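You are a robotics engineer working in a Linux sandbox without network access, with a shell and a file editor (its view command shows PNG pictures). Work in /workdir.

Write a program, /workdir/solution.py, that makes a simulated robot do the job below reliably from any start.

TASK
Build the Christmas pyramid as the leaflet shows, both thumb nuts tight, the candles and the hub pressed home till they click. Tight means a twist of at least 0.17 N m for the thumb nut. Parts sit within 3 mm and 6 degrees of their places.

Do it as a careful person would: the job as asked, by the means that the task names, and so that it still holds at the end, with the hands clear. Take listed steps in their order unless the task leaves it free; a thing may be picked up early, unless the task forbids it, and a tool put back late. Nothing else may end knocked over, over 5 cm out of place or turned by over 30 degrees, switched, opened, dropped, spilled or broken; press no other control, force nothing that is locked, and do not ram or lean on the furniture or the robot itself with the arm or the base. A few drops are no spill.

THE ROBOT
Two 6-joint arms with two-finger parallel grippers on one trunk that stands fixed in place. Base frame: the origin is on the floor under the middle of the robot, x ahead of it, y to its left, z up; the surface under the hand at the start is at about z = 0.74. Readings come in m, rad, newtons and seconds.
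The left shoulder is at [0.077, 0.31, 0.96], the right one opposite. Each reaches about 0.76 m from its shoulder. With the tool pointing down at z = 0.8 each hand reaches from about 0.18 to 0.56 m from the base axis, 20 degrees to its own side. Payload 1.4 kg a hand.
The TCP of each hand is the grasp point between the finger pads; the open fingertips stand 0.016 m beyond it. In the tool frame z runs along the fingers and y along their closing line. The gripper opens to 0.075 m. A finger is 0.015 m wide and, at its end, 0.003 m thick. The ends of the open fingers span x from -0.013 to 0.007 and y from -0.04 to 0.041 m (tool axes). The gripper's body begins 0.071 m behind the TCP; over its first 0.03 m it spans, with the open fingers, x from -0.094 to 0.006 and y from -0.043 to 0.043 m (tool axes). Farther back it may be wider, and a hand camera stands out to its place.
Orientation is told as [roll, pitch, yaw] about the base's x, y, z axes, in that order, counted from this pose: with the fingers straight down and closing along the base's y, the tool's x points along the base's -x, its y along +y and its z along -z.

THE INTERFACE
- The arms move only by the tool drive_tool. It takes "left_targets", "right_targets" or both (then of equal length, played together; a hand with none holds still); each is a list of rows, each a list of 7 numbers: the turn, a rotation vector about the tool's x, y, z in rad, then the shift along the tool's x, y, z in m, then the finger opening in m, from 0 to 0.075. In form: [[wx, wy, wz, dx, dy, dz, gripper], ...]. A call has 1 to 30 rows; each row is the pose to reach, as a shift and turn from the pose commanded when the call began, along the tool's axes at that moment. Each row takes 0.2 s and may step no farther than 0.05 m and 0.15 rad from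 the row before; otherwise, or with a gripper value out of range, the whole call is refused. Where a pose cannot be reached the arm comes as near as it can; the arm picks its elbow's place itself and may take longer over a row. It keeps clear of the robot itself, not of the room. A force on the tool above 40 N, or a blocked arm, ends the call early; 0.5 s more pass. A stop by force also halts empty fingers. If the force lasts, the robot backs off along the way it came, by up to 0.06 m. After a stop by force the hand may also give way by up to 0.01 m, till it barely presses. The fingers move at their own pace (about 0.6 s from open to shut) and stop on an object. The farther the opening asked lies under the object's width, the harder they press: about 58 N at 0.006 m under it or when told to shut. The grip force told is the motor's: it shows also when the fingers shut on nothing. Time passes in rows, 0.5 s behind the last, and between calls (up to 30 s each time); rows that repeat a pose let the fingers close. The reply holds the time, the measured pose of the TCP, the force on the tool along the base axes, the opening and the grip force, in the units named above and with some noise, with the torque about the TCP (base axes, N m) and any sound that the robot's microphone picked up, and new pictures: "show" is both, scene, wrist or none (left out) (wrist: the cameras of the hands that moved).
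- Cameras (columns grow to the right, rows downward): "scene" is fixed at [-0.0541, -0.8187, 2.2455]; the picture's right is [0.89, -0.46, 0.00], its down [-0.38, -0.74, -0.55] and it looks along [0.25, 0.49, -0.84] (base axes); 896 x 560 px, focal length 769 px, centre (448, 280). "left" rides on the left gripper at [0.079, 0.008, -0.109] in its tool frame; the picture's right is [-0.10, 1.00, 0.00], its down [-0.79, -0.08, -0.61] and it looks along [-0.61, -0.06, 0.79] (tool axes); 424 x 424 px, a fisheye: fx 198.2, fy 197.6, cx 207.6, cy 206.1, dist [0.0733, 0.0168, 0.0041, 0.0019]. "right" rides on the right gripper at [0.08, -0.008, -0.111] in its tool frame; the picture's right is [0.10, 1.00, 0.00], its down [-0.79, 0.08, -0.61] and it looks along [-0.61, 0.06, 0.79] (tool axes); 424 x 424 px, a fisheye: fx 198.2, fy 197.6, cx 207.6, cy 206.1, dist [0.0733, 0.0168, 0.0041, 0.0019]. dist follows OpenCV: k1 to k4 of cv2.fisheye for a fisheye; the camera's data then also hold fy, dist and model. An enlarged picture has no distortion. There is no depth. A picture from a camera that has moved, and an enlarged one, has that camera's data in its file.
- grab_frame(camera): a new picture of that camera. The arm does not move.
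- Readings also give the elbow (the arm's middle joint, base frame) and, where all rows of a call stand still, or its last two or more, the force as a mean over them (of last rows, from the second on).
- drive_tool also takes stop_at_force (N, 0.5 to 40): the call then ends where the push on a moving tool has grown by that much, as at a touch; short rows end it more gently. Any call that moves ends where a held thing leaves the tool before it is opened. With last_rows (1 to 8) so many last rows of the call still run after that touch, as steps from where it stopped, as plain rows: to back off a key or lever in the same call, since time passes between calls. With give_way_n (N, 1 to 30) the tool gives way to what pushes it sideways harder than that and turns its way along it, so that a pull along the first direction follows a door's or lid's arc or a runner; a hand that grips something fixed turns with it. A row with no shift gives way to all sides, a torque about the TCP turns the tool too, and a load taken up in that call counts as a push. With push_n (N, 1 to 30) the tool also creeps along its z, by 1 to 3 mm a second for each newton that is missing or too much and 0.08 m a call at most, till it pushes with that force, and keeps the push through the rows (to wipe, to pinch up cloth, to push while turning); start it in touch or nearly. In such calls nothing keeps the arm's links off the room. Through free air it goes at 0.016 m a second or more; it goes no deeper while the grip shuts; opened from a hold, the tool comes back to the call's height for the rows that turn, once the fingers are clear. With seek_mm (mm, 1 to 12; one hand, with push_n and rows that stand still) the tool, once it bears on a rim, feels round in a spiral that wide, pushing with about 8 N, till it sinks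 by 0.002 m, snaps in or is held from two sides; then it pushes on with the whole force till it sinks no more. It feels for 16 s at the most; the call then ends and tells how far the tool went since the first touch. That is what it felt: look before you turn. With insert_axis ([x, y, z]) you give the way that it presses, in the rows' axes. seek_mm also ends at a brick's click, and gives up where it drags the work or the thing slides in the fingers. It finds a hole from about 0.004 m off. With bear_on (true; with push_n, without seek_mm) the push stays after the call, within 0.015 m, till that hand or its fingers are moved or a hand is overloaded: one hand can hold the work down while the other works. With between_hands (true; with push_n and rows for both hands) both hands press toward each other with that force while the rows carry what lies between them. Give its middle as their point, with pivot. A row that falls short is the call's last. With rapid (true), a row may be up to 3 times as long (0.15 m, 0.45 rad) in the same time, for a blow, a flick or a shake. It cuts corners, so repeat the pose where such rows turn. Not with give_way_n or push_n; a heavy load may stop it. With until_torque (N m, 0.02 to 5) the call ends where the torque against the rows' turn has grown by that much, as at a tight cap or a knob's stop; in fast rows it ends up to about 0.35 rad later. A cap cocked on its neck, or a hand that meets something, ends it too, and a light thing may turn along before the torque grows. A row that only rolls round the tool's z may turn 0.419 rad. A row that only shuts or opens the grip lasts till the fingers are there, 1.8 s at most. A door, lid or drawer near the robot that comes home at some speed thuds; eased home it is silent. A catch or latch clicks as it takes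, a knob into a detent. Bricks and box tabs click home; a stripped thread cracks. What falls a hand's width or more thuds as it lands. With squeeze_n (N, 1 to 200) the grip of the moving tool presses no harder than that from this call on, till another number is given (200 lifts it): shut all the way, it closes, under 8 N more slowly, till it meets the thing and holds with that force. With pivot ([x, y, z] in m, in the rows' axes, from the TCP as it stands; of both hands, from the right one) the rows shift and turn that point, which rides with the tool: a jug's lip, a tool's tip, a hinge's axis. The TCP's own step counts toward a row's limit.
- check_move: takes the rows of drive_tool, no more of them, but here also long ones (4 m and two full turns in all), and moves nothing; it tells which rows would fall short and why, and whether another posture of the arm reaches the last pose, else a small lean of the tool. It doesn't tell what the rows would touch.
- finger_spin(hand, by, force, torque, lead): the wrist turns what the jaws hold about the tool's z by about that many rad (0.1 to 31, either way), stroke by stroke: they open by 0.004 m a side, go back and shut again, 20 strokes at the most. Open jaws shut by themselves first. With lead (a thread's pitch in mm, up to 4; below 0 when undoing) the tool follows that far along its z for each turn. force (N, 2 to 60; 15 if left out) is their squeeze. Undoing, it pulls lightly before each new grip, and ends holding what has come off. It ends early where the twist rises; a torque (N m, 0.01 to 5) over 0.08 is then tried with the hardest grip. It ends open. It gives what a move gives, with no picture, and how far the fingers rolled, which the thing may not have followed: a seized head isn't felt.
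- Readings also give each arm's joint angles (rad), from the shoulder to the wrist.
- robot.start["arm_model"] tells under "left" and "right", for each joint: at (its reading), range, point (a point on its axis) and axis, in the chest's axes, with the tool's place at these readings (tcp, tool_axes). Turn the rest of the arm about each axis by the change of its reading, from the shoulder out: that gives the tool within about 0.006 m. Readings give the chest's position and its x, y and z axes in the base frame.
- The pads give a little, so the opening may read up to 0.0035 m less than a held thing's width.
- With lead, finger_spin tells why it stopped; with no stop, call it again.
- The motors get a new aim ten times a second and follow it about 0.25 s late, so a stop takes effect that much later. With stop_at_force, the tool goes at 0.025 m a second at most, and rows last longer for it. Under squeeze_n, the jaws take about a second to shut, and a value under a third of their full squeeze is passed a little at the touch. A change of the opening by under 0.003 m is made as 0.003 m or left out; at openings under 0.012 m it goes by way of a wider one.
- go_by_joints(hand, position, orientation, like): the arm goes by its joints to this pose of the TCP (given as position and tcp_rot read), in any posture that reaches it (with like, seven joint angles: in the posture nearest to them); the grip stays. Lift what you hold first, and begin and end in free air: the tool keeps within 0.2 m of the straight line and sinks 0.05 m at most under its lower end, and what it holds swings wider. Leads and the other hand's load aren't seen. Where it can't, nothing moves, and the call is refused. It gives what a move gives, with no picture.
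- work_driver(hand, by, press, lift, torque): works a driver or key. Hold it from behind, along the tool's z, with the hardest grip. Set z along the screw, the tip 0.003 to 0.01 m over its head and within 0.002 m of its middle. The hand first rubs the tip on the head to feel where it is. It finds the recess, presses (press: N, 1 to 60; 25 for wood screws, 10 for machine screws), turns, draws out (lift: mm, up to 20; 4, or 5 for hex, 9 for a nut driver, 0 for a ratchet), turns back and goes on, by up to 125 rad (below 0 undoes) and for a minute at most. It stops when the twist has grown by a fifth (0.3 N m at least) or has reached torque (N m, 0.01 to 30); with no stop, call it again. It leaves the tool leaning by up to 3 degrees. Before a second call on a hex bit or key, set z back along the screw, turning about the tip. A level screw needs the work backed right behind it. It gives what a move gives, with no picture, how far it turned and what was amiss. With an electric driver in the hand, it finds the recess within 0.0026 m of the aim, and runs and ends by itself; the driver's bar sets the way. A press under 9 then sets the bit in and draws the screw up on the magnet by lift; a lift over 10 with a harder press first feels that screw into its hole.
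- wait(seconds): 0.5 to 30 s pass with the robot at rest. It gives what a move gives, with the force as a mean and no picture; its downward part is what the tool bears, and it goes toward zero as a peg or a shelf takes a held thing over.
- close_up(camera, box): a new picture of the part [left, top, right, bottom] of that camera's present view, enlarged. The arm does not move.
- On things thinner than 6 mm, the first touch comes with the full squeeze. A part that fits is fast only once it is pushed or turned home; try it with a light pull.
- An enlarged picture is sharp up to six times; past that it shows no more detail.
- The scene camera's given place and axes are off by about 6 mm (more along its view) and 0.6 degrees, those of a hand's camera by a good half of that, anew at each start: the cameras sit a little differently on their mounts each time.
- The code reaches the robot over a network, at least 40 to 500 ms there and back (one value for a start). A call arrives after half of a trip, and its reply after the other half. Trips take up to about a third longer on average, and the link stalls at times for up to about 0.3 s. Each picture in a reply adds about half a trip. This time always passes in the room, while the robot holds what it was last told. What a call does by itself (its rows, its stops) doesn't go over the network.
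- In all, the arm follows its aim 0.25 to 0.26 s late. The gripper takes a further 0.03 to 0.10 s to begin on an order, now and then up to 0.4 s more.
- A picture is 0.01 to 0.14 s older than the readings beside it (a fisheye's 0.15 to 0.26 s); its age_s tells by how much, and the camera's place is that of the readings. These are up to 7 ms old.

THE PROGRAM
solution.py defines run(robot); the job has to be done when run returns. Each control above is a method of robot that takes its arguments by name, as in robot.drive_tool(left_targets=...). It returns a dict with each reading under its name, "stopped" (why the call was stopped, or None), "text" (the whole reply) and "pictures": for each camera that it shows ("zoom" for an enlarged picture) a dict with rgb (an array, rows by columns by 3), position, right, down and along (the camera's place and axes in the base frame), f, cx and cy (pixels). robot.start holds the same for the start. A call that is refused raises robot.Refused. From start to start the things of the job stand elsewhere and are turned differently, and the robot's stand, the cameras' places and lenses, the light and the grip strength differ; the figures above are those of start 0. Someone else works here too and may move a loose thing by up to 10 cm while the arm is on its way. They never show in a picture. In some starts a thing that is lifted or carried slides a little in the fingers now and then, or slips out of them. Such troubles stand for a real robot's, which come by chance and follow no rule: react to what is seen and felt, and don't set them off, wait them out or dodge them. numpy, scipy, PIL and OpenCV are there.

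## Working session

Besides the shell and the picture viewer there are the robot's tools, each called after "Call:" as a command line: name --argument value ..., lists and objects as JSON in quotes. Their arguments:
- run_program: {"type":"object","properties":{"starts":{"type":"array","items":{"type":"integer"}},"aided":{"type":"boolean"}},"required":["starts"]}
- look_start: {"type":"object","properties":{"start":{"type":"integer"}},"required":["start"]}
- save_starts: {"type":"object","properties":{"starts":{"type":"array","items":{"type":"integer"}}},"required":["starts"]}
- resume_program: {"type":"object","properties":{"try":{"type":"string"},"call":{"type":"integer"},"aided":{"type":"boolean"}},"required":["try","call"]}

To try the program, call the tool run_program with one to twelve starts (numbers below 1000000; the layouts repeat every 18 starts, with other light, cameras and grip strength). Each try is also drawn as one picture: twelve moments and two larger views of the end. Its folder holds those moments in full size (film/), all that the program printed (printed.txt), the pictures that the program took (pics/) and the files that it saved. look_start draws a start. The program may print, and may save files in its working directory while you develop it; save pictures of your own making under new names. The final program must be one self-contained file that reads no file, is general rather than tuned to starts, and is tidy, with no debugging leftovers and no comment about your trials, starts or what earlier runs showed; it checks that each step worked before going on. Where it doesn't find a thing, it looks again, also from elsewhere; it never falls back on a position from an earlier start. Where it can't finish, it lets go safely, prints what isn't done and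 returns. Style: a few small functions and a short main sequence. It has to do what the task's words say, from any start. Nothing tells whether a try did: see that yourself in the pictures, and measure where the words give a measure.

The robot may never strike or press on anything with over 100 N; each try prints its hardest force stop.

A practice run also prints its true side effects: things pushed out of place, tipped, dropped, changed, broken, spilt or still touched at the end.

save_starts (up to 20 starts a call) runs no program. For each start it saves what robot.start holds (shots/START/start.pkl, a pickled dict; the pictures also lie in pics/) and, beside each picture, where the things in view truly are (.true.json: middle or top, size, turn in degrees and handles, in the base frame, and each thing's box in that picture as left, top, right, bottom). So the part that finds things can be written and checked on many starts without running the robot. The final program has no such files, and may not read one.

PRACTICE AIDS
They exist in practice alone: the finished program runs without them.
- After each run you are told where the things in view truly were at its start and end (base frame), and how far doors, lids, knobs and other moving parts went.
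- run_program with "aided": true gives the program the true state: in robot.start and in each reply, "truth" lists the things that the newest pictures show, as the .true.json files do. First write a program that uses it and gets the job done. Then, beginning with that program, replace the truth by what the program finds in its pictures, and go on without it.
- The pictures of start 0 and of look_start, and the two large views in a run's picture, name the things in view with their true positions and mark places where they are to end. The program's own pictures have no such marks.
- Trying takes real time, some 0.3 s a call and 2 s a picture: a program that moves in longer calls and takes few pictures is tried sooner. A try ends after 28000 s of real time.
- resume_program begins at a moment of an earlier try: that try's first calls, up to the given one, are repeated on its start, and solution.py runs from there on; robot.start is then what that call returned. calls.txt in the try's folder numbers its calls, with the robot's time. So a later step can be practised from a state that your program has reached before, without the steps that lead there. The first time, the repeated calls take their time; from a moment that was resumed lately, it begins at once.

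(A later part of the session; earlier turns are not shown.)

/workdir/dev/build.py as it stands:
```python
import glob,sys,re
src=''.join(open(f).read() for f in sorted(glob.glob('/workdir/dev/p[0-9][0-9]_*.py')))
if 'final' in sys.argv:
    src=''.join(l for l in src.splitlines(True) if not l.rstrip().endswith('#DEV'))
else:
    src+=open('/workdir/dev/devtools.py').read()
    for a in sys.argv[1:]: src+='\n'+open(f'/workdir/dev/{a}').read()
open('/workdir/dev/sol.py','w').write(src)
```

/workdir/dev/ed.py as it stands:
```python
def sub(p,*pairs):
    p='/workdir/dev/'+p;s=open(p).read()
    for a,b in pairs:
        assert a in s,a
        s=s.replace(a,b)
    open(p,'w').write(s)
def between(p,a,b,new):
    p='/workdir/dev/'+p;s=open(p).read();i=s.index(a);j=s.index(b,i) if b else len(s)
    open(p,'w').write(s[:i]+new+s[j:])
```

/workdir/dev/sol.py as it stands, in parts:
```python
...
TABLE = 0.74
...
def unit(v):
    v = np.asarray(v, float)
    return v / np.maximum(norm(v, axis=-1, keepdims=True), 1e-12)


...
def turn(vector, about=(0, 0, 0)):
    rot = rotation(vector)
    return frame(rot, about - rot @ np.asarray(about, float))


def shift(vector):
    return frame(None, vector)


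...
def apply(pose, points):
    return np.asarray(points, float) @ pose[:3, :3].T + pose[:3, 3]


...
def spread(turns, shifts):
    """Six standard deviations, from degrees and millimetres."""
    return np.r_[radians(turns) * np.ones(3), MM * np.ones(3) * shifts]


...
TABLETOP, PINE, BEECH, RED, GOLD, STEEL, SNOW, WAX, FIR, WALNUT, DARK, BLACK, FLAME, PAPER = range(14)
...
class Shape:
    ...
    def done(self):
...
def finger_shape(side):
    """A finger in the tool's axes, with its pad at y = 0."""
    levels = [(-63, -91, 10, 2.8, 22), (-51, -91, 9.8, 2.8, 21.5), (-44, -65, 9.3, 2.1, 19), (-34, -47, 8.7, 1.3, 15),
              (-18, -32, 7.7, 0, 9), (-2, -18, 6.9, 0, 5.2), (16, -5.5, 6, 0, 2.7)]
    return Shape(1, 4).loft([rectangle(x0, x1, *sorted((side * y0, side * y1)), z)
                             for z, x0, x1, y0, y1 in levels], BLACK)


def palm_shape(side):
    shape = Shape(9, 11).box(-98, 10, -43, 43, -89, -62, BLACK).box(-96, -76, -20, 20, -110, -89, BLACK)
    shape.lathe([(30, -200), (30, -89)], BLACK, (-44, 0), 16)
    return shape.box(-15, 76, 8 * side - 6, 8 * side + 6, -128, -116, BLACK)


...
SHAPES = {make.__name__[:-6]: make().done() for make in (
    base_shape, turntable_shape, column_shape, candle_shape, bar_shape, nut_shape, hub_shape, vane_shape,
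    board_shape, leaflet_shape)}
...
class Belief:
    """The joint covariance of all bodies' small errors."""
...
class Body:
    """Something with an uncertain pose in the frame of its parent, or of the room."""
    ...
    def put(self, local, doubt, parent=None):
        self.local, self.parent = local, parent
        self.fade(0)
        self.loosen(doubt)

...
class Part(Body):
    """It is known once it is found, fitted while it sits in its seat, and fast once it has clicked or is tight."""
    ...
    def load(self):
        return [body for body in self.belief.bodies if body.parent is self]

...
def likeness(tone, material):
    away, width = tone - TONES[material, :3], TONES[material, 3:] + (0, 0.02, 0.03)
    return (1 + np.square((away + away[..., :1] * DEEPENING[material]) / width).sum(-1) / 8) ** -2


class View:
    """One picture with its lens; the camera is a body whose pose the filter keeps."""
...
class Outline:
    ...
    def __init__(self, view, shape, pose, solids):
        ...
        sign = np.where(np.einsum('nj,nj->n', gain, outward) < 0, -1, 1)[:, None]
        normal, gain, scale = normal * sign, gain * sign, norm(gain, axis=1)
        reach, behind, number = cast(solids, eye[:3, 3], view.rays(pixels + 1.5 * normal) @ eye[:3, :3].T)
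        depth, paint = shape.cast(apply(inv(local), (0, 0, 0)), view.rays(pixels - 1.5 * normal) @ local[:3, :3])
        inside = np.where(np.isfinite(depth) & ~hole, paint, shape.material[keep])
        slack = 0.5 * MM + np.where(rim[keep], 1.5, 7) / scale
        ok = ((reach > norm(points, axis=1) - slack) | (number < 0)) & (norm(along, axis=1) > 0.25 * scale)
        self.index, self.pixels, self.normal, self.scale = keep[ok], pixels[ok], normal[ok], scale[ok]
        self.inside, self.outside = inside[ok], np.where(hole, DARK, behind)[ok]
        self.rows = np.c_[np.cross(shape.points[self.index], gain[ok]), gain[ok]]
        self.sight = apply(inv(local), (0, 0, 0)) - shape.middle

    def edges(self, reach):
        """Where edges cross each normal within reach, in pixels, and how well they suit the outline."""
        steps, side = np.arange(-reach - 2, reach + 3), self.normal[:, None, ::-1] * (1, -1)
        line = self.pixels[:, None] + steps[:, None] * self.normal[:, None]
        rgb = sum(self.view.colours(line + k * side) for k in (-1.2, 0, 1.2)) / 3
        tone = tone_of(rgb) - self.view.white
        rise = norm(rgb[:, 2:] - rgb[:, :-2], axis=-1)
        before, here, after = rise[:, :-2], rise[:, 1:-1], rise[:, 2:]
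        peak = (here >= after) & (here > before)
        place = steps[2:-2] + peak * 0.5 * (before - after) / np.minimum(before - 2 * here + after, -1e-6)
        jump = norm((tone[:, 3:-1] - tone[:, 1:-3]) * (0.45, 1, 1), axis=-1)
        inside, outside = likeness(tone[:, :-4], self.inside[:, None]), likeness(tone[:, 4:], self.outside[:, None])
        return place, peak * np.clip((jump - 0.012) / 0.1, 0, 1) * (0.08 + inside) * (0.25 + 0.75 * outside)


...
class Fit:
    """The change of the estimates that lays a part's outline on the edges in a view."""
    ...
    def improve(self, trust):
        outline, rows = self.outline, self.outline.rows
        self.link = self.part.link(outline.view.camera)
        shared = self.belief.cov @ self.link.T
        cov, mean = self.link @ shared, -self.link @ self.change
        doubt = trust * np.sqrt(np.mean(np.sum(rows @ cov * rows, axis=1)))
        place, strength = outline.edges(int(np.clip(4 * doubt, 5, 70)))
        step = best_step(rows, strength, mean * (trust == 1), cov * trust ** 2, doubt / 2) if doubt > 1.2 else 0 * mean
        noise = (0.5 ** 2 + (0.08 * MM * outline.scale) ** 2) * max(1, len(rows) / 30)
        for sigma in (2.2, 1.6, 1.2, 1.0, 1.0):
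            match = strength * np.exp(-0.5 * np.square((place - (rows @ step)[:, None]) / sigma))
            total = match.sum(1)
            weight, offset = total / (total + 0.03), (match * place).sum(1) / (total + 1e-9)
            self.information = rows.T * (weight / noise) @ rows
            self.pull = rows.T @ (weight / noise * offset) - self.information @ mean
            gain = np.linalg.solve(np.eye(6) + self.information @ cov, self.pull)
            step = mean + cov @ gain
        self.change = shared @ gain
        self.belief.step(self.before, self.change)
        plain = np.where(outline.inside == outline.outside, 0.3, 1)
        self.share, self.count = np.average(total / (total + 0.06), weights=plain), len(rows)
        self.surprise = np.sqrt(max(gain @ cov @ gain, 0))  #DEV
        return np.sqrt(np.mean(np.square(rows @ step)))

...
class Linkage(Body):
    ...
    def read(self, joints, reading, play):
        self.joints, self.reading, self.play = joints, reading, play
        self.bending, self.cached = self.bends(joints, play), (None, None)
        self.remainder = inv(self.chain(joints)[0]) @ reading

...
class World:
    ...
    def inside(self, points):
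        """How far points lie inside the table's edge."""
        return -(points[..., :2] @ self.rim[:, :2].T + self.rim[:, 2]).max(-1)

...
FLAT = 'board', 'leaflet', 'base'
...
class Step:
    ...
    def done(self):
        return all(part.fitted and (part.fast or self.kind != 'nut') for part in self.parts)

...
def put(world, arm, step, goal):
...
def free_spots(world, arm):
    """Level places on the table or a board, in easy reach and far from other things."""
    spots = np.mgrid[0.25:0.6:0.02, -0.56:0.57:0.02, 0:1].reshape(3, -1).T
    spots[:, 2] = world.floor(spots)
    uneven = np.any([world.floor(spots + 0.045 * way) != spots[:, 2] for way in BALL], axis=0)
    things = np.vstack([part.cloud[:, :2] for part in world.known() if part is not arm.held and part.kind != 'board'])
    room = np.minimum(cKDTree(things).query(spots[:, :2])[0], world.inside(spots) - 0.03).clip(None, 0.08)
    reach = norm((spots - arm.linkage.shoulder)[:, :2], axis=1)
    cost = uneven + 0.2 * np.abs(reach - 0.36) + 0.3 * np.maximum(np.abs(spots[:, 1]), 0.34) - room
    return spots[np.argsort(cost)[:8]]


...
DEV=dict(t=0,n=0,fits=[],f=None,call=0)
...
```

```bash
cd /workdir/runs/041_start135; tail -n 24 dev.log | grep -v " miss " | cut -c1-170; grep -E "ACCEPT.* vane .*\[3[5-8][0-9.]* +3[0-9][0-9]" dev.log | awk '{k=$1; if (!(k in c) || c[k]<3) print; c[k]++}' | cut -c1-140; ls v*.jpg | tail -8 | tr '\n' ' '
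```

```text
1816 rotor -20.54554176100188
1816 travel left 0 [4. 4.]
1830   drive l 13  at [390.  311.7 820.8] aim-at [ 3.49  0.78 -4.24] F [-4.6, 0.7, 1.8] w 74.9 0.2 
1830 travel left 0 [4. 4.]
1837   drive l 26  at [346.9 310.  836.5] aim-at [ 1.7  -0.1   3.14] F [3.2, 0.1, -0.4] w 74.9 0.1 
1837 ACCEPT True vane 0.63 [366.92 320.85 764.08] [0.17 0.51 0.85] 0.63/32 0.46/149 0.27/0 0.29/0
1837 see v229 
1837 see v230 
1837 plan vane left 13.62 (8.0 0.0 19.5 mm | 0.0 180.0 0.0 deg) True
1844   drive l 2  at [347.  310.8 836.4] aim-at [ 0.41 -1.14  0.97] F [-4.1, -0.8, -0.8] w 33.1 0.0 
1845   drive l 2  at [346.9 311.  836.3] aim-at [ 0.61 -0.54  0.97] F [-1.8, -0.6, -0.2] w 19.9 0.0 
1845 travel left 0 [4. 4.]
1850   drive l 18  at [347.8 334.3 815.9] aim-at [-0.21 -1.33 -0.23] F [-3.9, -2.5, 1.4] w 19.9 0.1 
1850 see v231 vane 0.54/112 s2.0 d1.6/0.5
1850 TROUBLE the vane is not seen where it should be 
1851   drive l 2  at [347.9 334.  816.1] aim-at [0.37 0.13 0.61] F [-0.9, -1.3, 0.0] w 19.9 0.0 
1852   drive l 7  at [354.  351.6 845.7] aim-at [1.44 4.46 7.12] F [0.3, -0.9, -4.0] w 19.9 0.0 
1852 travel left 0 [4. 4.]
1855   drive l 11  at [267.2 411.1 987.2] aim-at [-5.54 -0.72  3.09] F [3.0, 1.4, 1.5] w 19.9 0.1 
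1073 ACCEPT False vane 0.53 [366.39 319.53 774.66] [ 0. -0.  1.] 0.58/31 0.44/0
1073 ACCEPT False vane 0.58 [366.39 319.53 774.66] [ 0. -0.  1.] 0.22/25 0.17/0
1073 ACCEPT False vane 0.58 [366.39 319.53 774.66] [ 0. -0.  1.] 0.22/25 0.17/0
1141 ACCEPT False vane 0.47 [366.39 319.53 774.66] [ 0. -0.  1.] 0.23/0 0.18/0
1141 ACCEPT False vane 0.45 [366.39 319.53 774.66] [ 0. -0.  1.] 0.23/0 0.18/0
1141 ACCEPT False vane 0.40 [366.39 319.53 774.66] [ 0. -0.  1.] 0.23/0 0.18/0
1544 ACCEPT False vane 0.50 [366.39 319.53 774.66] [ 0. -0.  1.] 0.67/3 0.67/2
1544 ACCEPT False vane 0.47 [366.39 319.53 774.66] [ 0. -0.  1.] 0.67/3 0.67/2
1544 ACCEPT False vane 0.44 [366.39 319.53 774.66] [ 0. -0.  1.] 0.67/3 0.67/2
1608 ACCEPT False vane 0.61 [366.39 319.53 774.66] [ 0. -0.  1.] 0.48/5 0.43/0
1608 ACCEPT False vane 0.53 [366.39 319.53 774.66] [ 0. -0.  1.] 0.48/5 0.43/0
1608 ACCEPT False vane 0.50 [366.39 319.53 774.66] [ 0. -0.  1.] 0.48/5 0.43/0
1683 ACCEPT True vane 0.64 [367.43 320.66 763.51] [0.17 0.49 0.86] 0.74/3 0.74/2
1745 ACCEPT False vane 0.57 [367.46 320.58 763.4 ] [0.17 0.49 0.86] 0.57/34 0.44/149 0.18/0 0.18/0
1816 ACCEPT True vane 0.62 [367.86 321.21 763.07] [0.16 0.49 0.86] 0.76/3 0.76/2
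1837 ACCEPT True vane 0.63 [366.92 320.85 764.08] [0.17 0.51 0.85] 0.63/32 0.46/149 0.27/0 0.29/0
v224.jpg v225.jpg v226.jpg v227.jpg v228.jpg v229.jpg v230.jpg v231.jpg 
```

```bash
cd /workdir/runs/041_start135; python3 - <<'EOF'
import cv2,numpy as np
ims=[]
for n in (120,121,122,123,229,230,231):
    im=cv2.imread('v%03d.jpg'%n);im=cv2.resize(im,(420,420),interpolation=cv2.INTER_AREA);cv2.putText(im,str(n),(4,16),0,0.5,(0,0,255),2);ims.append(im)
import glob,os
f=sorted(glob.glob('pics/*zoom.png'),key=lambda f:int(os.path.basename(f).split('_')[0]))[-1]
ims.append(cv2.resize(cv2.imread(f),(420,420),interpolation=cv2.INTER_AREA))
cv2.imwrite('/tmp/m.png',np.vstack([np.hstack(ims[:4]),np.hstack(ims[4:])]))
EOF
```

```text
(no output)
```

View /tmp/m.png

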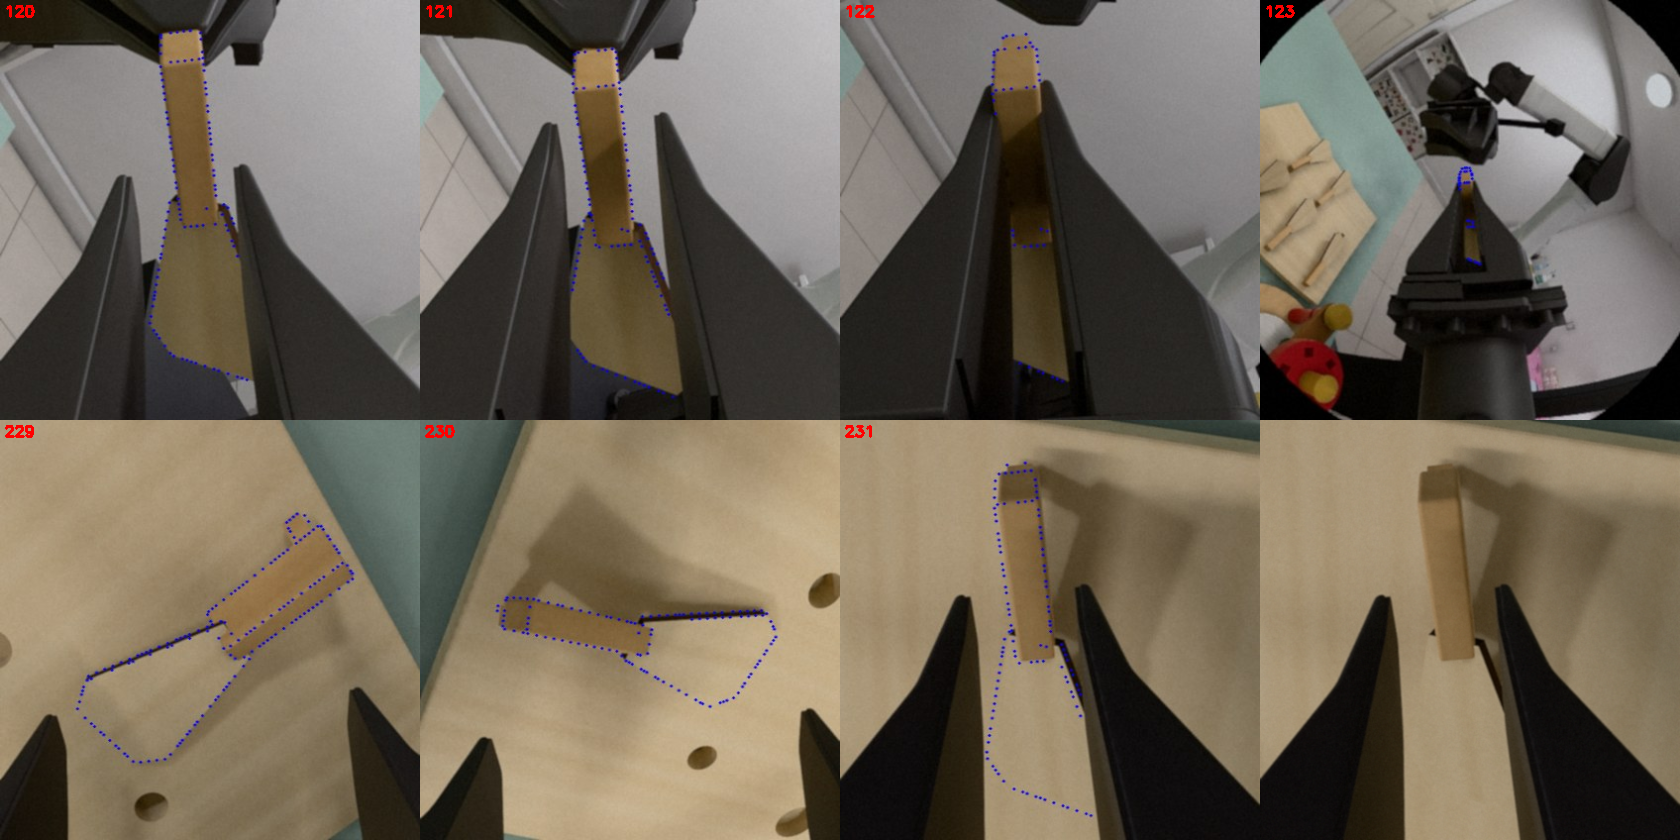

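```bash
cd /workdir
cd runs; n=$(grep -n "TROUBLE the right hand" 041_start143/dev.log | head -1 | cut -d: -f1); sed -n "$((n-14)),$((n+22))p" 041_start143/dev.log | grep -v " miss " | cut -c1-200
```

```text
667 see v089 nut 0.71/121 s4.5 d2.7/1.4
669   drive r 5  at [592.8 -91.2 773.8] aim-at [-3.08 -3.2  -8.02] F [-13.9, -5.9, 0.6] w 35.9 0.2 
669 grasp error (-0.5 -1.0 -0.9 mm | 0.4 -0.2 -0.1 deg)
670   drive r 2 {'squeeze_n': 40} at [595.6 -89.9 774.6] aim-at [-2.74 -1.61 -0.59] F [13.5, 6.3, -0.4] w 24.1 36.6 
671   drive r 7  at [596.3 -89.3 815.3] aim-at [ 0.69 -0.22  0.99] F [-1.9, -0.6, -0.6] w 24.1 36.1 
671 see v090 nut 0.30/71 s3.9 d3.2/1.3
671 TROUBLE the nut is not seen where it should be 
673   drive r 2 {'squeeze_n': 40} at [596.5 -88.8 815.4] aim-at [-0.25 -0.87 -0.54] F [4.3, 3.0, 0.3] w 24.1 36.2 
673 IN HAND [ 0.8   0.84  0.31  0.29  0.27  0.31  0.09  0.06  0.1   0.14  0.1   0.08  0.12  0.13 -0.12]
673 see v091 nut 0.80/49 s4.2 d9.6/6.8
674   drive r 7  at [576.3 -96.9 797.1] aim-at [15.09  4.84 40.3 ] F [-4.0, -2.7, -1.7] w 24.1 36.0 stopped in row 4 (right hand): the force on the tool passed its limit at 40 N (the readings are from
674 TROUBLE the right hand was stopped: stopped in row 4 (right hand): the force on the tool passed its limit at 40 N (the readings are from after the stop); the commanded pose is now the measured one
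675   drive r 2 {'squeeze_n': 40} at [578.2 -97.2 795.9] aim-at [-1.97 -0.06  0.78] F [9.8, 4.1, -0.5] w 24.1 36.1  stops so far: 1, the hardest at 40 N
675 IN HAND [0.81 0.72 0.72 0.66 0.54 0.51 0.12 0.23 0.2  0.2  0.18 0.15 0.17 0.43 0.17]
675 see v092 nut 0.82/39 s2.3 d1.0/8.8
678   drive r 7  at [573.4 -99.4 823.1] aim-at [ 0.29  0.89 -5.06] F [-24.1, -12.4, -3.6] w 24.1 36.0  stops so far: 1, the hardest at 40 N
678 SET DOWN nut 0.1 [ 0.44  0.89 -0.12  0.57 -0.38 -0.73 -0.7   0.25 -0.67  0.34 -0.46  0.76]
679   drive r 1 {'pin': 1} at [ 561.2 -103.7  796.7] aim-at [12.49  5.19 21.34] F [6.2, 2.9, -2.0] w 24.1 35.8 stopped (right hand): the force on the tool passed its limit at 40 N (the readings are fr
679 travel right 1 [4. 4.]
685   drive r 25  at [ 347.2 -458.2  810.1] aim-at [ 4.43  3.24 -7.66] F [0.0, 0.9, 1.7] w 24.1 35.4  stops so far: 2, the hardest at 40 N
687   drive r 10  at [ 347.5 -453.4  767. ] aim-at [ 6.64  6.56 -4.83] F [1.5, -1.9, -0.4] w 24.1 35.9  stops so far: 2, the hardest at 40 N
688   drive r 2  at [ 342.4 -454.5  765.5] aim-at [4.62 1.17 1.23] F [2.5, 1.2, -0.3] w 32.9 0.0  stops so far: 2, the hardest at 40 N
690   drive r 7  at [ 338.6 -449.6  799.5] aim-at [9.77 1.34 6.03] F [0.2, -0.2, -2.4] w 32.9 0.0  stops so far: 2, the hardest at 40 N
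691   drive r 1 {'pin': 1} at [ 343.3 -449.   801. ] aim-at [5.07 0.74 4.53] F [-4.4, 1.7, -0.1] w 32.9 0.0  stops so far: 2, the hardest at 40 N
691 travel right 0 [4. 4.]
694   drive r 11  at [ 288.  -422.6  988.1] aim-at [-0.86  1.21  6.35] F [0.7, -0.5, -2.2] w 32.9 0.0  stops so far: 2, the hardest at 40 N
695   drive l 2  at [250.7 425.9 991.9] aim-at [0.28 0.18 0.53] F [-0.4, -0.2, -0.5] w 74.4 0.0  stops so far: 2, the hardest at 40 N
695 see v093 fing 0.89/53 s1.4 d0.2/0.1 | fing 0.76/61 s2.4 d0.3/0.1
695 see v094 fing 0.88/51 s3.0 d0.3/0.2 | fing 0.82/46 s3.4 d0.2/0.2
```

```bash
cd /workdir/runs; for s in 141 150 142 176 168 143; do echo "== $s"; n=$(grep -n "TROUBLE the nut" 041_start$s/dev.log | head -1 | cut -d: -f1); sed -n "$((n-22)),$((n))p" 041_start$s/dev.log | grep -E "see v.* nut|ACCEPT|plan|TROUBLE|in hand|put cost|stopped" | tail -4 | cut -c1-170; done
```

```text
== 141
345 ACCEPT True nut 0.71 [ 640.42 -138.67  752.29] [-0.26  0.97 -0.  ] 0.39/125 0.40/90 0.41/55 0.39/135 0.41/90 0.45/45 0.47/125 0.71/90 0.54/71 0.41/135 0.47/90 0.41/45
345 plan nut right 4.10 (-6.5 11.3 16.5 mm | 104.3 -60.2 80.0 deg) True
353 see v067 nut 0.01/138 s1.2 d2.2/0.0
353 TROUBLE the nut is not seen where it should be 
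== 150
731 ACCEPT True nut 0.62 [ 668.6  -151.71  751.37] [-0.83  0.55  0.07] 0.37/125 0.28/90 0.54/48 0.41/135 0.49/90 0.51/45 0.45/125 0.63/86 0.45/55 0.37/135 0.45/90 0.56/69
731 plan nut right 27.09 (-10.1 -3.3 18.1 mm | 102.6 90.4 75.6 deg) True
740 see v093 nut 0.45/119 s4.5 d5.8/1.6
740 TROUBLE the nut is not seen where it should be 
== 142
662 see v082 base 0.86/86 s1.4 d0.6/6.5 | turn 0.80/109 s3.7 d0.6/0.3 | colu 0.68/39 s5.0 d0.7/0.5 | bar 0.83/104 s4.9 d0.7/0.4 | cand 0.84/98 s2.8 d0.6/1.7 | nut 0.87/13
684 ACCEPT False nut 0.19 [671.21 -74.69 752.35] [0.   0.01 1.  ] 0.14/125 0.12/90 0.14/55 0.16/135 0.11/90 0.11/45 0.14/125 0.13/90 0.17/55 0.14/135 0.13/90 0.13/45 0.16
684 TROUBLE the nut is not where it was 
== 176
619 see v087 base 0.84/41 s1.0 d2.3/3.8 | turn 0.79/223 s3.7 d1.3/0.6 | colu 0.81/56 s2.1 d0.4/0.2 | colu 0.73/35 s3.4 d0.7/0.4 | bar 0.86/102 s5.1 d0.9/0.2 | cand 0.89/2
637 ACCEPT False nut 0.46 [ 683.04 -163.61  752.64] [ 0.    0.01 -1.  ] 0.39/124 0.33/90 0.30/55 0.24/135 0.25/90 0.30/45 0.22/125 0.24/90 0.22/55 0.22/135 0.23/90 0.29/4
637 TROUBLE the nut is not where it was 
== 168
832 see v091 nut 0.68/126 s1.7 d1.4/1.2
832 in hand (0.8 -0.8 -0.1 mm | -1.0 -0.1 0.3 deg)
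832 put cost inf
832 TROUBLE the nut cannot be handed over 
== 143
665 see v088 MOVED1 | nut 0.75/129 s1.4 d5.7/0.6
667 see v089 nut 0.71/121 s4.5 d2.7/1.4
671 see v090 nut 0.30/71 s3.9 d3.2/1.3
671 TROUBLE the nut is not seen where it should be 
```

```bash
cd /tmp/f; cat all.sh; ls | head -40 | tr '\n' ' '; echo; for f in $(grep -o "[a-z0-9_]*\.py" all.sh | sort -u); do [ -f $f ] && { echo "--- $f"; head -c 2200 $f; }; done; grep -n "views.pkl" /workdir/dev/*.py | grep -v -E "sol.py|final_" | cut -c1-220
```

```text
mkdir -p A B; (cd A; python3 ../$1 0 1 2 21 4 5 6 7 8 > ../a.txt 2>&1) & (cd B; python3 ../$1 9 28 11 12 13 14 15 16 17 > ../b.txt 2>&1); wait; cat a.txt b.txt
A B a.txt a0.txt all.sh b.txt b0.txt c.py c2.py c3.py c4.py c5.py dev.log g.py l.py p.py q.py q2.py q3.py q4.py q5.py r.py rows.pkl t.py u.py v.py v001.jpg v002.jpg v003.jpg v004.jpg v005.jpg v006.jpg v007.jpg v008.jpg v009.jpg v010.jpg v011.jpg v012.jpg v013.jpg v014.jpg 
/workdir/dev/devtools.py:48:    with open('views.pkl','ab') as f:
/workdir/dev/refit.py:31:        f=open(d+'/views.pkl','rb')
```

```bash
cd /tmp/f; cat p.py; echo ---; cat a.txt b.txt | cut -c1-170; echo ---; sed -n 40,65p /workdir/dev/devtools.py | cut -c1-220; echo ---; cat /workdir/dev/refit.py | cut -c1-200
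```

```text
exec(open('/workdir/dev/xf.py').read())
import sys
DEV['quiet']=1
def hold(arm,part,g):
    part.attach(arm.hand);part.local=inv(g.pose);arm.held=part;arm.grasp=g
def trial(w,step,part):
    t=time.time();old=part.pose.copy();out='%s(%.0f,%.0f|%.0f)'%(part.kind[:4],*part.middle[:2]*1000,degrees(np.arccos(part.pose[2,2])));goal=None
    try:
        arm,g=plan_pick(w,part,step);out+=" %s%.1f"%(arm.name[0],arm.awkwardness(part.pose@g.pose));hold(arm,part,g)
        for _ in range(4):
            cost,goal=put_cost(Room(w,arm),step,as_held(arm))
            if cost<np.inf: out+=' put %.1f'%cost;break
            for _,g in islice(relays(arm,as_held(arm),rated_grasps(w,arm.twin,part,step)),12):
                if meeting_pose(w,arm,g) is not None: break
            else: out+=' NO MEETING %s'%(free_spots(w,arm)[0]*1000);break
            arm.held=None;arm=arm.twin;hold(arm,part,g);out+=' >'+arm.name[0]
        arm.held=None
    except Trouble as e: out+=' NOPICK'
    part.put(old,np.zeros(6))
    return out+' %.0fs'%(time.time()-t),goal
for s in map(int,sys.argv[1:]):
    s%=18;w=dev_load('/tmp/f/w%02d.pkl'%s,None);steps=leaflet_steps(w)
    for part in w.parts:
        if part.kind in ('bar', 'nut', 'hub', 'vane'):
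            points = part.cloud[part.shape.cloud[:, 2] > -5.5 * MM * (part.kind == 'bar') - 0.5 * MM];sunk = w.floor(points) - points[:, 2];part.local = shift(sunk[sunk < 5 * MM].max(initial=0) * Z) @ part.local
    spot=clear_spot(w);O=['start %d spot %s'%(s,spot[:2,3]*1000)]
    w.spot.local=spot;O.append(trial(w,steps[0],w.base)[0]);w.base.local=spot;w.base.fitted=True
    for step in steps[1:]:
        for part in sorted(step.parts,key=lambda part:(part.kind=='vane' and part.pose[2,2]>0,norm(part.middle-w.base.middle))):
            if part.kind=='vane':
                facing=w.right.linkage.shoulder-step.host.middle;a=min([bearing(facing@(step.host.pose@goal)[:3,:3]) for goal in step.goals()],key=abs)
                if abs(a)>radians(33): tt=step.host.parent;tt.local=tt.local@turn(Z*np.sign(a)*(abs(a)-radians(12)))
            if part.kind=='nut':
                tr=min([t for t in dev_truth(s) if t['name']=='thumb nut'],key=lambda t:norm(part.middle-t['centre']))
                if tr['tilt']>20:
                    for yaw in (0,50,100,150,200,250,300)[:1 if tr['tilt']>170 else 9]:
                        R=turn(Z*radians(yaw))@turn(Y*radians(tr['tilt']));part.local=shift(np.r_[part.middle[:2],.7524])@R@shift(-part.shape.middle);O.append('\n   '+trial(w,step,part)[0] if yaw==0 else '|'+trial(w,step,part)[0].split(')')[1])
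            o,goal=trial(w,step,part)
            if '>' in o or 'NO' in o or float(o.split()[-2])>1.3 or float(o.split()[1][1:])>.9: O.append('\n   '+o)
            part.put(step.goals()[0] if goal is None else goal,np.zeros(6),step.host);part.fitted=True
    print(*O,flush=True)
---
start 0 spot [358. -20.] base(419,25|0) l0.1 put 0.1 2s 
   nut(629,-142|90) r0.5 >l put 1.2 13s | r0.4 >l put 1.2 9s | r1.5 put 2.0 8s | r0.6 put 1.0 0s | r0.6 put 1.4 0s | r0.6 put 1.8 0s | r0.4 >l put 1.2 14s 
   nut(629,-142|90) r0.4 >l put 1.2 15s
start 1 spot [362.   8.] base(542,30|0) r1.5 put 0.1 0s 
   vane(618,-177|11) r1.0 >l >r put 0.3 7s
start 2 spot [350.  36.] base(443,53|0) l0.1 put 0.1 1s 
   hub(627,-294|28) r0.0 put 1.6 0s 
   vane(322,-77|161) r0.1 >l put 0.3 7s
start 3 spot [358.  28.] base(423,11|0) l0.1 put 0.1 1s
start 4 spot [350.  36.] base(506,19|0) l0.5 put 0.1 1s
start 5 spot [362.  -8.] base(458,16|0) r0.6 put 0.1 2s 
   hub(606,-326|29) r0.0 put 1.6 1s
start 6 spot [398.  68.] base(451,117|0) l0.2 put 0.1 1s 
   nut(631,-2|180) r0.9 >l put 0.1 3s 
   nut(631,-2|180) r0.9 >l put 0.1 3s 
   nut(670,-149|90) r0.6 NO MEETING [ 410. -320.  740.] 3s | r0.8 >l put 1.2 4s | NOPICK 0s | r1.1 put 1.4 0s | r0.9 put 9.4 3s | r1.5 put 1.8 2s | NOPICK 0s 
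   nut(670,-149|90) NOPICK 0s 
   hub(649,-200|30) r0.8 put 2.6 1s 
   vane(529,-90|5) r1.0 put 0.9 1s
start 7 spot [410.   0.] base(501,33|0) l0.3 put 0.2 1s 
   nut(615,-51|90) r0.8 >l put 1.2 14s | l0.5 >r put 0.8 12s | l0.9 put 1.5 0s | l0.7 put 1.5 1s | r0.9 put 1.4 0s | r0.7 put 1.8 0s | r0.6 put 3.2 4s 
   nut(615,-51|90) r0.6 put 3.2 4s 
   nut(579,-383|90) r0.2 >l put 1.2 16s | r0.7 >l put 1.0 14s | r0.2 put 1.7 1s | r0.1 put 1.4 0s | r0.1 put 1.1 0s | r0.4 put 1.5 1s | r0.0 >l put 1.2 14s 
   nut(579,-383|90) r0.0 >l put 1.2 14s 
   vane(547,-171|5) r1.0 put 0.9 1s 
   vane(379,-281|32) r0.1 put 1.7 1s
start 8 spot [362. -12.] base(405,-5|0) r0.0 put 0.1 1s 
   vane(295,-180|32) r0.1 put 6.2 3s
start 9 spot [350.  36.] base(479,105|0) l0.1 put 0.1 1s 
   vane(331,-301|135) r0.2 >l put 0.2 7s
start 10 spot [358.  28.] base(399,36|0) r0.3 put 0.1 2s
start 11 spot [358. -20.] base(524,-13|0) r0.5 put 0.4 1s 
   nut(586,-153|90) r0.3 >l put 1.7 18s | r0.6 >l put 0.8 12s | r0.9 put 1.6 1s | r0.3 put 1.0 0s | r0.2 put 1.4 0s | r0.2 put 1.8 0s | r0.9 put 1.9 1s 
   nut(586,-153|90) r0.9 put 1.9 1s
start 12 spot [402. -28.] base(450,-66|0) r0.4 put 0.1 2s 
   vane(554,-249|4) r1.0 put 0.4 1s 
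   vane(551,-352|5) r1.0 put 0.4 1s
start 13 spot [330. -56.] base(436,-77|0) r0.1 put 0.1 0s 
   nut(488,-158|90) r0.1 >l put 0.7 16s | r1.1 put 1.5 8s | l0.7 put 1.1 1s | r0.1 put 1.5 0s | r0.0 put 1.4 0s | r0.2 put 1.4 0s | r0.4 put 1.5 1s 
   nut(488,-158|90) r0.4 put 1.5 1s 
   vane(229,-238|163) r0.1 >l put 0.5 6s 
   vane(266,-355|35) r0.1 put 1.4 1s
start 14 spot [398.   0.] base(488,32|0) r0.5 put 0.4 1s 
   nut(684,-156|180) r0.6 >l put 0.5 2s 
   nut(684,-156|180) r0.6 >l put 0.5 2s 
   hub(640,-322|30) r0.0 put 1.7 0s
start 15 spot [346.  60.] base(499,79|0) l0.2 put 0.4 1s 
   nut(641,-138|90) r0.6 >l put 1.1 9s | r1.0 >l put 1.4 11s | r0.5 >l put 1.0 11s | r0.7 put 1.8 0s | r0.8 put 1.4 0s | r0.7 put 1.8 0s | r0.8 >l put 0.7 12s 
   nut(641,-138|90) r0.8 >l put 0.7 13s
start 16 spot [390.  40.] base(481,81|0) l0.1 put 0.5 1s 
   nut(667,-78|90) r0.6 NO MEETING [ 410. -340.  740.] 6s | r1.0 NO MEETING [ 410. -340.  740.] 5s | r1.5 >l put 1.2 3s | r0.9 put 1.9 1s | r0.8 put 10.1 2s | r0.8 put 9.
   nut(667,-78|90) r0.8 >l put 1.7 4s
start 17 spot [358. -16.] base(443,-6|0) r0.1 put 0.1 0s 
   nut(569,-124|137) r0.3 >l put 0.3 4s | r0.1 >l put 0.2 5s | r0.3 >l put 0.2 17s | r0.3 >l put 0.2 17s | r0.0 >l put 0.6 14s | r0.9 >l put 0.2 11s | r0.3 >l put 0.2 15s
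   nut(569,-124|137) r0.3 >l put 0.2 14s
---
    if f.count:
        cam=f.outline.view.camera
        old=f.part.pose,cam.pose;w.belief.step(f.before,f.change);now=f.part.pose,cam.pose;w.belief.step(f.before,0*f.change)
        d=inv(inv(old[1])@old[0])@inv(now[1])@now[0]
        DEV['fits'].append('%s %.2f/%d s%.1f d%.1f/%.1f'%(f.part.kind[:4],f.share,f.count,f.surprise,norm(d[:3,3])*1000,degrees(norm(rotvec(d)))))
def dev_views(w,view,parts,found):
    S=w.solids(view);DEV['n']+=1
    cv2.imwrite('v%03d.jpg'%DEV['n'],dev_draw(view,S,[p.solid for p in parts]),[1,88]);dev_log('see v%03d'%DEV['n'],' | '.join(DEV['fits']));DEV['fits']=[]
    with open('views.pkl','ab') as f:
        pickle.dump(dict(n=DEV['n'],png=cv2.imencode('.png',view.rgb)[1],focal=view.focal,centre=view.centre,bend=view.bend,white=view.white,cam=view.camera.pose,
            parts=[(p.kind,p.pose,p in found) for p in w.known()],hands=[(a.side,a.pose,[g.pose for g in a.fingers]) for a in w.arms]),f)
def dev_start(): return int(os.getcwd().split('start')[-1].split('_')[0])
def dev_seed(w,s):
    for k,P in dev_poses(s):
        p=[p for p in w.all(k) if not p.known][0];p.known=True
        p.put(P,spread((.02,.02,1) if k in('board','base') else (.7,.7,1),(1,1,.1 if k in('board','base') else .5)))
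class Counter:
    def __init__(s,robot): s.robot=robot;s.start=robot.start;s.Refused=robot.Refused
    def __getattr__(s,k):
        if k.startswith('__'): raise AttributeError(k)
        f=getattr(s.robot,k)
        def g(**a):
            r=f(**a);DEV['call']+=1
            if 'truth' in r and r['truth']: DEV['truth']=r['truth']
            return r
        return g
---
"""python3 refit.py kinds(comma) rundirs... : refits numeric literals of the shape functions on logged views"""
import sys,ast,copy
import sol
from sol import *
kinds=sys.argv[1].split(',');src=open('/workdir/dev/p03_parts.py').read();tree=ast.parse(src)
funcs={f.name[:-6]:f for f in tree.body if isinstance(f,ast.FunctionDef)}
def consts(f): return [n for n in ast.walk(f) if isinstance(n,ast.Constant) and type(n.value) in(int,float)]
class Fast(Shape):
    def cover(s,*a): pass
def build(k,fast=True):
    g=dict(sol.__dict__)
    if fast: g['Shape']=Fast
    exec(compile(ast.Module([funcs[k]],[]),'x','exec'),g);s=g[k+'_shape']()
    return np.vstack(s.edges)[:,:3] if fast else s.done()
SEATS=dict(turntable=[(0,0,18)],candle=[(0,62,18.5),(0,-62,18.5)],column=[(62,0,58.6),(-62,0,58.6)],bar=[(0,0,106.6)])
TIE=dict(turntable=((2,2,99),(.2,.2,.1)),candle=((.7,.7,99),(.15,.15,.1)),column=((.4,.4,99),(.3,.3,.1)),bar=((.2,.2,.4),(.3,.3,.1)))
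par=[]
for k in kinds:
    p0=build(k)
    for n in consts(funcs[k]):
        v=n.value
        if v==0 or (k,abs(v)) in eval(os.environ.get('FIX','[]')): continue
        n.value=v+1e-4
        try:
            p=build(k);ok=p.shape==p0.shape and 1e-9<np.abs(p-p0).max()<3e-7
        except Exception: ok=False
        n.value=v
        if ok: par.append((k,n,v))
def views():
    for d in sys.argv[2:]:
        f=open(d+'/views.pkl','rb')
        while 1:
            try: v=pickle.load(f)
            except EOFError: break
            if v['bend'] is None: yield v
V=list(views());print(len(V),'views',len(par),'params')
HAND={s:(palm_shape(s).done(),) for s in(-1,1)};FING=[finger_shape(s).done() for s in(-1,1)]
class Cam: pass
for it in range(4):
    shapes=dict(SHAPES);D={}
    for k in kinds:
        shapes[k]=build(k,False);p0=build(k);D[k]=np.zeros((len(p0),3,len(par)))
        for j,(kk,n,v) in enumerate(par):
            if kk==k:
                n.value+=1e-4;p=build(k);n.value-=1e-4
                if p.shape==p0.shape: D[k][...,j]=(p-p0)/1e-4
    H=np.eye(len(par))/.7**2;g=np.array([(v-n.value)/.7**2 for _,n,v in par]);rms={k:[] for k in kinds}
    for v in V:
        view=View(dict(rgb=cv2.imdecode(v['png'],1),f=v['focal'][0],fy=v['focal'][1],cx=v['centre'][0]+.5,cy=v['centre'][1]+.5),Cam(),v['white']);view.camera.pose=v['cam']
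        P=v['parts'];use=[i for i,(k,p,f) in enumerate(P) if f and k in kinds]
        if not use: continue
        for inner in range(2):
            solids=[(shapes[k],p) for k,p,_ in P]+[x for s,p,f in v['hands'] for x in[(HAND[s][0],p),*zip(FING,f)]]
            n=6*len(use);A=np.zeros((n+len(par),)*2);b=np.zeros(n+len(par))
            for u,i in enumerate(use):
                k,p,_=P[i];sl=slice(6*u,6*u+6);A[sl,sl]+=np.diag(spread(3,5)**-2.)
                o=Outline(view,shapes[k],p,solids)
                if len(o.rows)>10:
                    place,st=o.edges(5);m=st*np.exp(-.5*(place/np.maximum(1.3,.25e-3*o.scale[:,None]))**2);tot=m.sum(1);off=(m*place).sum(1)/(tot+1e-9)
                    wt=tot/(tot+.03)/((.4**2+(.06e-3*o.scale)**2)*max(1,len(off)/60))
                    J=np.zeros((len(off),len(b)));J[:,sl]=o.rows;J[:,n:]=np.einsum('ni,nij->nj',o.rows[:,3:],D[k][o.index])
                    A+=J.T*wt@J;b+=J.T@(wt*off)
                    if inner: rms[k].append(np.average(tot/(tot+.06)))
                hosts=[j for j,h in enumerate(use) if P[h][0]=='base']
                if hosts and k in SEATS:
                    Bp=P[use[hosts[0]]][1]
                    for s in SEATS[k]:
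                        r=inv(Bp@shift(np.array(s)*MM))@p
                        if norm(r[:3,3])<.004 and not any(norm(p[:3,3]-hp[:3,3])<.1 and abs((inv(hp)@p)[1,3])<.001 and abs(norm((f[0]-f[1])[:3,3])-dict(turntable=.005,candle=.011,column=.019,bar=.023)
                            sym=max(SYMMETRIES[k],key=lambda S:np.trace(r@S));L=np.zeros((6,len(b)));ad=adjoint(inv(Bp@shift(np.array(s)*MM)))
                            L[:,sl]=ad@adjoint(p);L[:,6*hosts[0]:6*hosts[0]+6]=-ad@adjoint(Bp);W=np.diag(spread(*map(np.array,TIE[k]))**-2.)
                            A+=L.T@W@L;b-=L.T@W@twist_of(r@sym)
            x=np.linalg.solve(A[:n,:n],b[:n])
            for u,i in enumerate(use): P[i]=(P[i][0],P[i][1]@frame(rotation(x[6*u:6*u+3]),x[6*u+3:6*u+6]),True)
        K=A[n:,:n]@inv(A[:n,:n]);H+=A[n:,n:]-K@A[:n,n:];g+=b[n:]-K@b[:n]
    d=np.linalg.solve(H,g);sd=np.sqrt(np.diag(inv(H)))
    for (k,n,v),x in zip(par,d): n.value+=float(x)
    print(it,{k:(len(r),round(float(np.mean(r)),3)) for k,r in rms.items() if r},np.abs(d).max())
lines=src.split('\n')
for (k,n,v),s in sorted(zip(par,sd),key=lambda t:(t[0][1].lineno,-t[0][1].col_offset)):
    l=lines[n.lineno-1];lines[n.lineno-1]=l[:n.end_col_offset]+'>%.2f%s'%(n.value,'?' if s>.15 else '')+l[n.end_col_offset:]
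for k in kinds: print('\n'.join(lines[funcs[k].lineno-1:funcs[k].end_lineno]))
```

```bash
cd /workdir/dev; cat > /tmp/e12.py <<'EOF'
from ed import *
sub('p05_vision.py',
 ("""        self.inside, self.outside = inside[ok], np.where(hole, DARK, behind)[ok]
""", """        self.inside, self.outside = inside[ok], np.where(hole, DARK, behind)[ok]
        self.unknown = (reach > 0.7)[ok, None]   # the room behind may have any colour
"""),
 ("""        inside, outside = likeness(tone[:, :-4], self.inside[:, None]), likeness(tone[:, 4:], self.outside[:, None])
""", """        inside = likeness(tone[:, :-4], self.inside[:, None])
        outside = np.maximum(likeness(tone[:, 4:], self.outside[:, None]), 0.7 * self.unknown)
"""))
sub('p13_main.py',
 ('''    """Level places on the table or a board, in easy reach and far from other things."""''',
  '''    """Level places in easy reach and far from other things; a vane's blade hardly shows on a board."""'''),
 ("""    return spots[np.argsort(cost)[:8]]
""", """    return spots[np.argsort(cost + 0.06 * (arm.held.kind == 'vane') * (spots[:, 2] > TABLE))[:8]]
"""))
EOF
PYTHONPATH=/workdir/dev python3 /tmp/e12.py; python3 build.py; cp sol.py /tmp/g/new.py
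cd /tmp/g; cat > share.py <<'EOF'
import sys
src=open('new.py').read()
src=src.replace("0.7 * self.unknown","OPT['u'] * self.unknown").replace("outline.outside, 0.3, 1)","outline.outside, OPT['p'], 1)")
OPT=dict(u=0,p=.3);exec(src);DEV['quiet']=1;dev_log=lambda *a:0
HAND={s:palm_shape(s).done() for s in(-1,1)};FING=[finger_shape(s).done() for s in(-1,1)]
class W: pass
def share(v,i,pose,doubt):
    w=W();w.belief=Belief();cam=Body(w.belief,v['cam'],np.zeros(6));p=Part(w.belief,v['parts'][i][0]);p.put(pose,doubt)
    view=View(dict(rgb=cv2.imdecode(v['png'],1),f=v['focal'][0],fy=v['focal'][1],cx=v['centre'][0]+.5,cy=v['centre'][1]+.5),cam,v['white'])
    rest=[(SHAPES[k],q) for j,(k,q,_) in enumerate(v['parts']) if j!=i]+[x for s,q,f in v['hands'] for x in[(HAND[s],q),*zip(FING,f)]]
    w.solids=lambda view:rest+[p.solid];out=[]
    for u,pl in((0,.3),(.7,.3),(.7,.1)):
        OPT.update(u=u,p=pl);f=Fit(w,p,view);out.append(f.share)
    return np.array(out),f.count,f.outline.unknown.mean() if f.count else 0
def views(d):
    f=open('/workdir/runs/'+d+'/views.pkl','rb')
    while 1:
        try: v=pickle.load(f)
        except EOFError: break
        if v['bend'] is None: yield v
def centred(v):
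    best=[]
    for i,(k,p,f) in enumerate(v['parts']):
        if k in FLAT: continue
        l=apply(inv(v['cam']),apply(p,SHAPES[k].middle));px=v['focal']*l[:2]/max(l[2],1e-3)+v['centre']
        best.append((norm(px-v['centre']*0-np.array(cv2.imdecode(v['png'],1).shape[1::-1])/2),i))
    return min(best)[1] if best else None
if __name__=='__main__':
  R=[];D=[];U=[];rng=np.random.default_rng(0)
  for d in sys.argv[1:]:
    for v in views(d):
        i=centred(v)
        if i is None: continue
        k,p,f=v['parts'][i]
        if d.endswith('135') and v['n'] in(120,121,122,229,230,231): print(v['n'],k,*share(v,i,p,spread(1,.7)))
        if p[2,3]>.9 and f:
            s,c,u=share(v,i,p,spread(1,.7))
            if u>.3: U.append(np.r_[s,share(v,i,p@shift(.03*unit(rng.normal(size=3))),spread(6,5))[0]])
        if k=='vane' and .752<p[2,3]<.775 and f:
            R.append(share(v,i,p,spread(1,.7))[0]);a=rng.uniform(0,7);s,c,u=share(v,i,shift(.025*np.r_[cos(a),sin(a),0])@turn(Z*rng.uniform(0,7),apply(p,SHAPES[k].middle))@p,spread(8,4))
            if c>30: D.append(s)
  for n,A in(('on board',R),('decoy',D),('against room true|decoy',U)): print(n,len(A),'\n',np.percentile(A,[0,10,50,90,100],axis=0).round(2))
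EOF
(timeout 500 python3 share.py 041_start135 041_start141 041_start147 > s1.txt 2>&1 & timeout 500 python3 share.py 041_start153 041_start145 041_start150 > s2.txt 2>&1; wait); cat s1.txt s2.txt
```

```text
120 vane [0.6  0.73 0.73] 108 0.6481481481481481
121 vane [0.52 0.66 0.66] 110 0.6545454545454545
122 vane [0.39 0.52 0.53] 44 0.5454545454545454
229 vane [0. 0. 0.] 0 0
230 vane [0.63 0.63 0.68] 118 0.0
231 vane [0.53 0.53 0.57] 111 0.0
on board 73 
 [[0.   0.   0.  ]
 [0.   0.   0.  ]
 [0.83 0.83 0.86]
 [0.87 0.87 0.89]
 [0.93 0.93 0.93]]
decoy 58 
 [[0.02 0.02 0.02]
 [0.09 0.08 0.07]
 [0.2  0.17 0.19]
 [0.41 0.41 0.47]
 [0.78 0.81 0.79]]
against room true|decoy 2 
 [[0.52 0.66 0.66 0.06 0.11 0.12]
 [0.52 0.66 0.67 0.06 0.12 0.13]
 [0.56 0.69 0.7  0.07 0.16 0.16]
 [0.59 0.72 0.73 0.08 0.19 0.19]
 [0.6  0.73 0.73 0.09 0.2  0.2 ]]
on board 67 
 [[0.   0.   0.  ]
 [0.77 0.77 0.78]
 [0.85 0.85 0.88]
 [0.89 0.89 0.91]
 [0.93 0.93 0.94]]
decoy 55 
 [[0.03 0.02 0.02]
 [0.07 0.06 0.04]
 [0.17 0.14 0.15]
 [0.3  0.31 0.34]
 [0.71 0.89 0.89]]
against room true|decoy 5 
 [[0.58 0.73 0.74 0.14 0.23 0.24]
 [0.59 0.73 0.74 0.17 0.26 0.32]
 [0.6  0.74 0.74 0.34 0.41 0.46]
 [0.63 0.78 0.78 0.41 0.52 0.58]
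 [0.63 0.8  0.8  0.41 0.55 0.63]]
```

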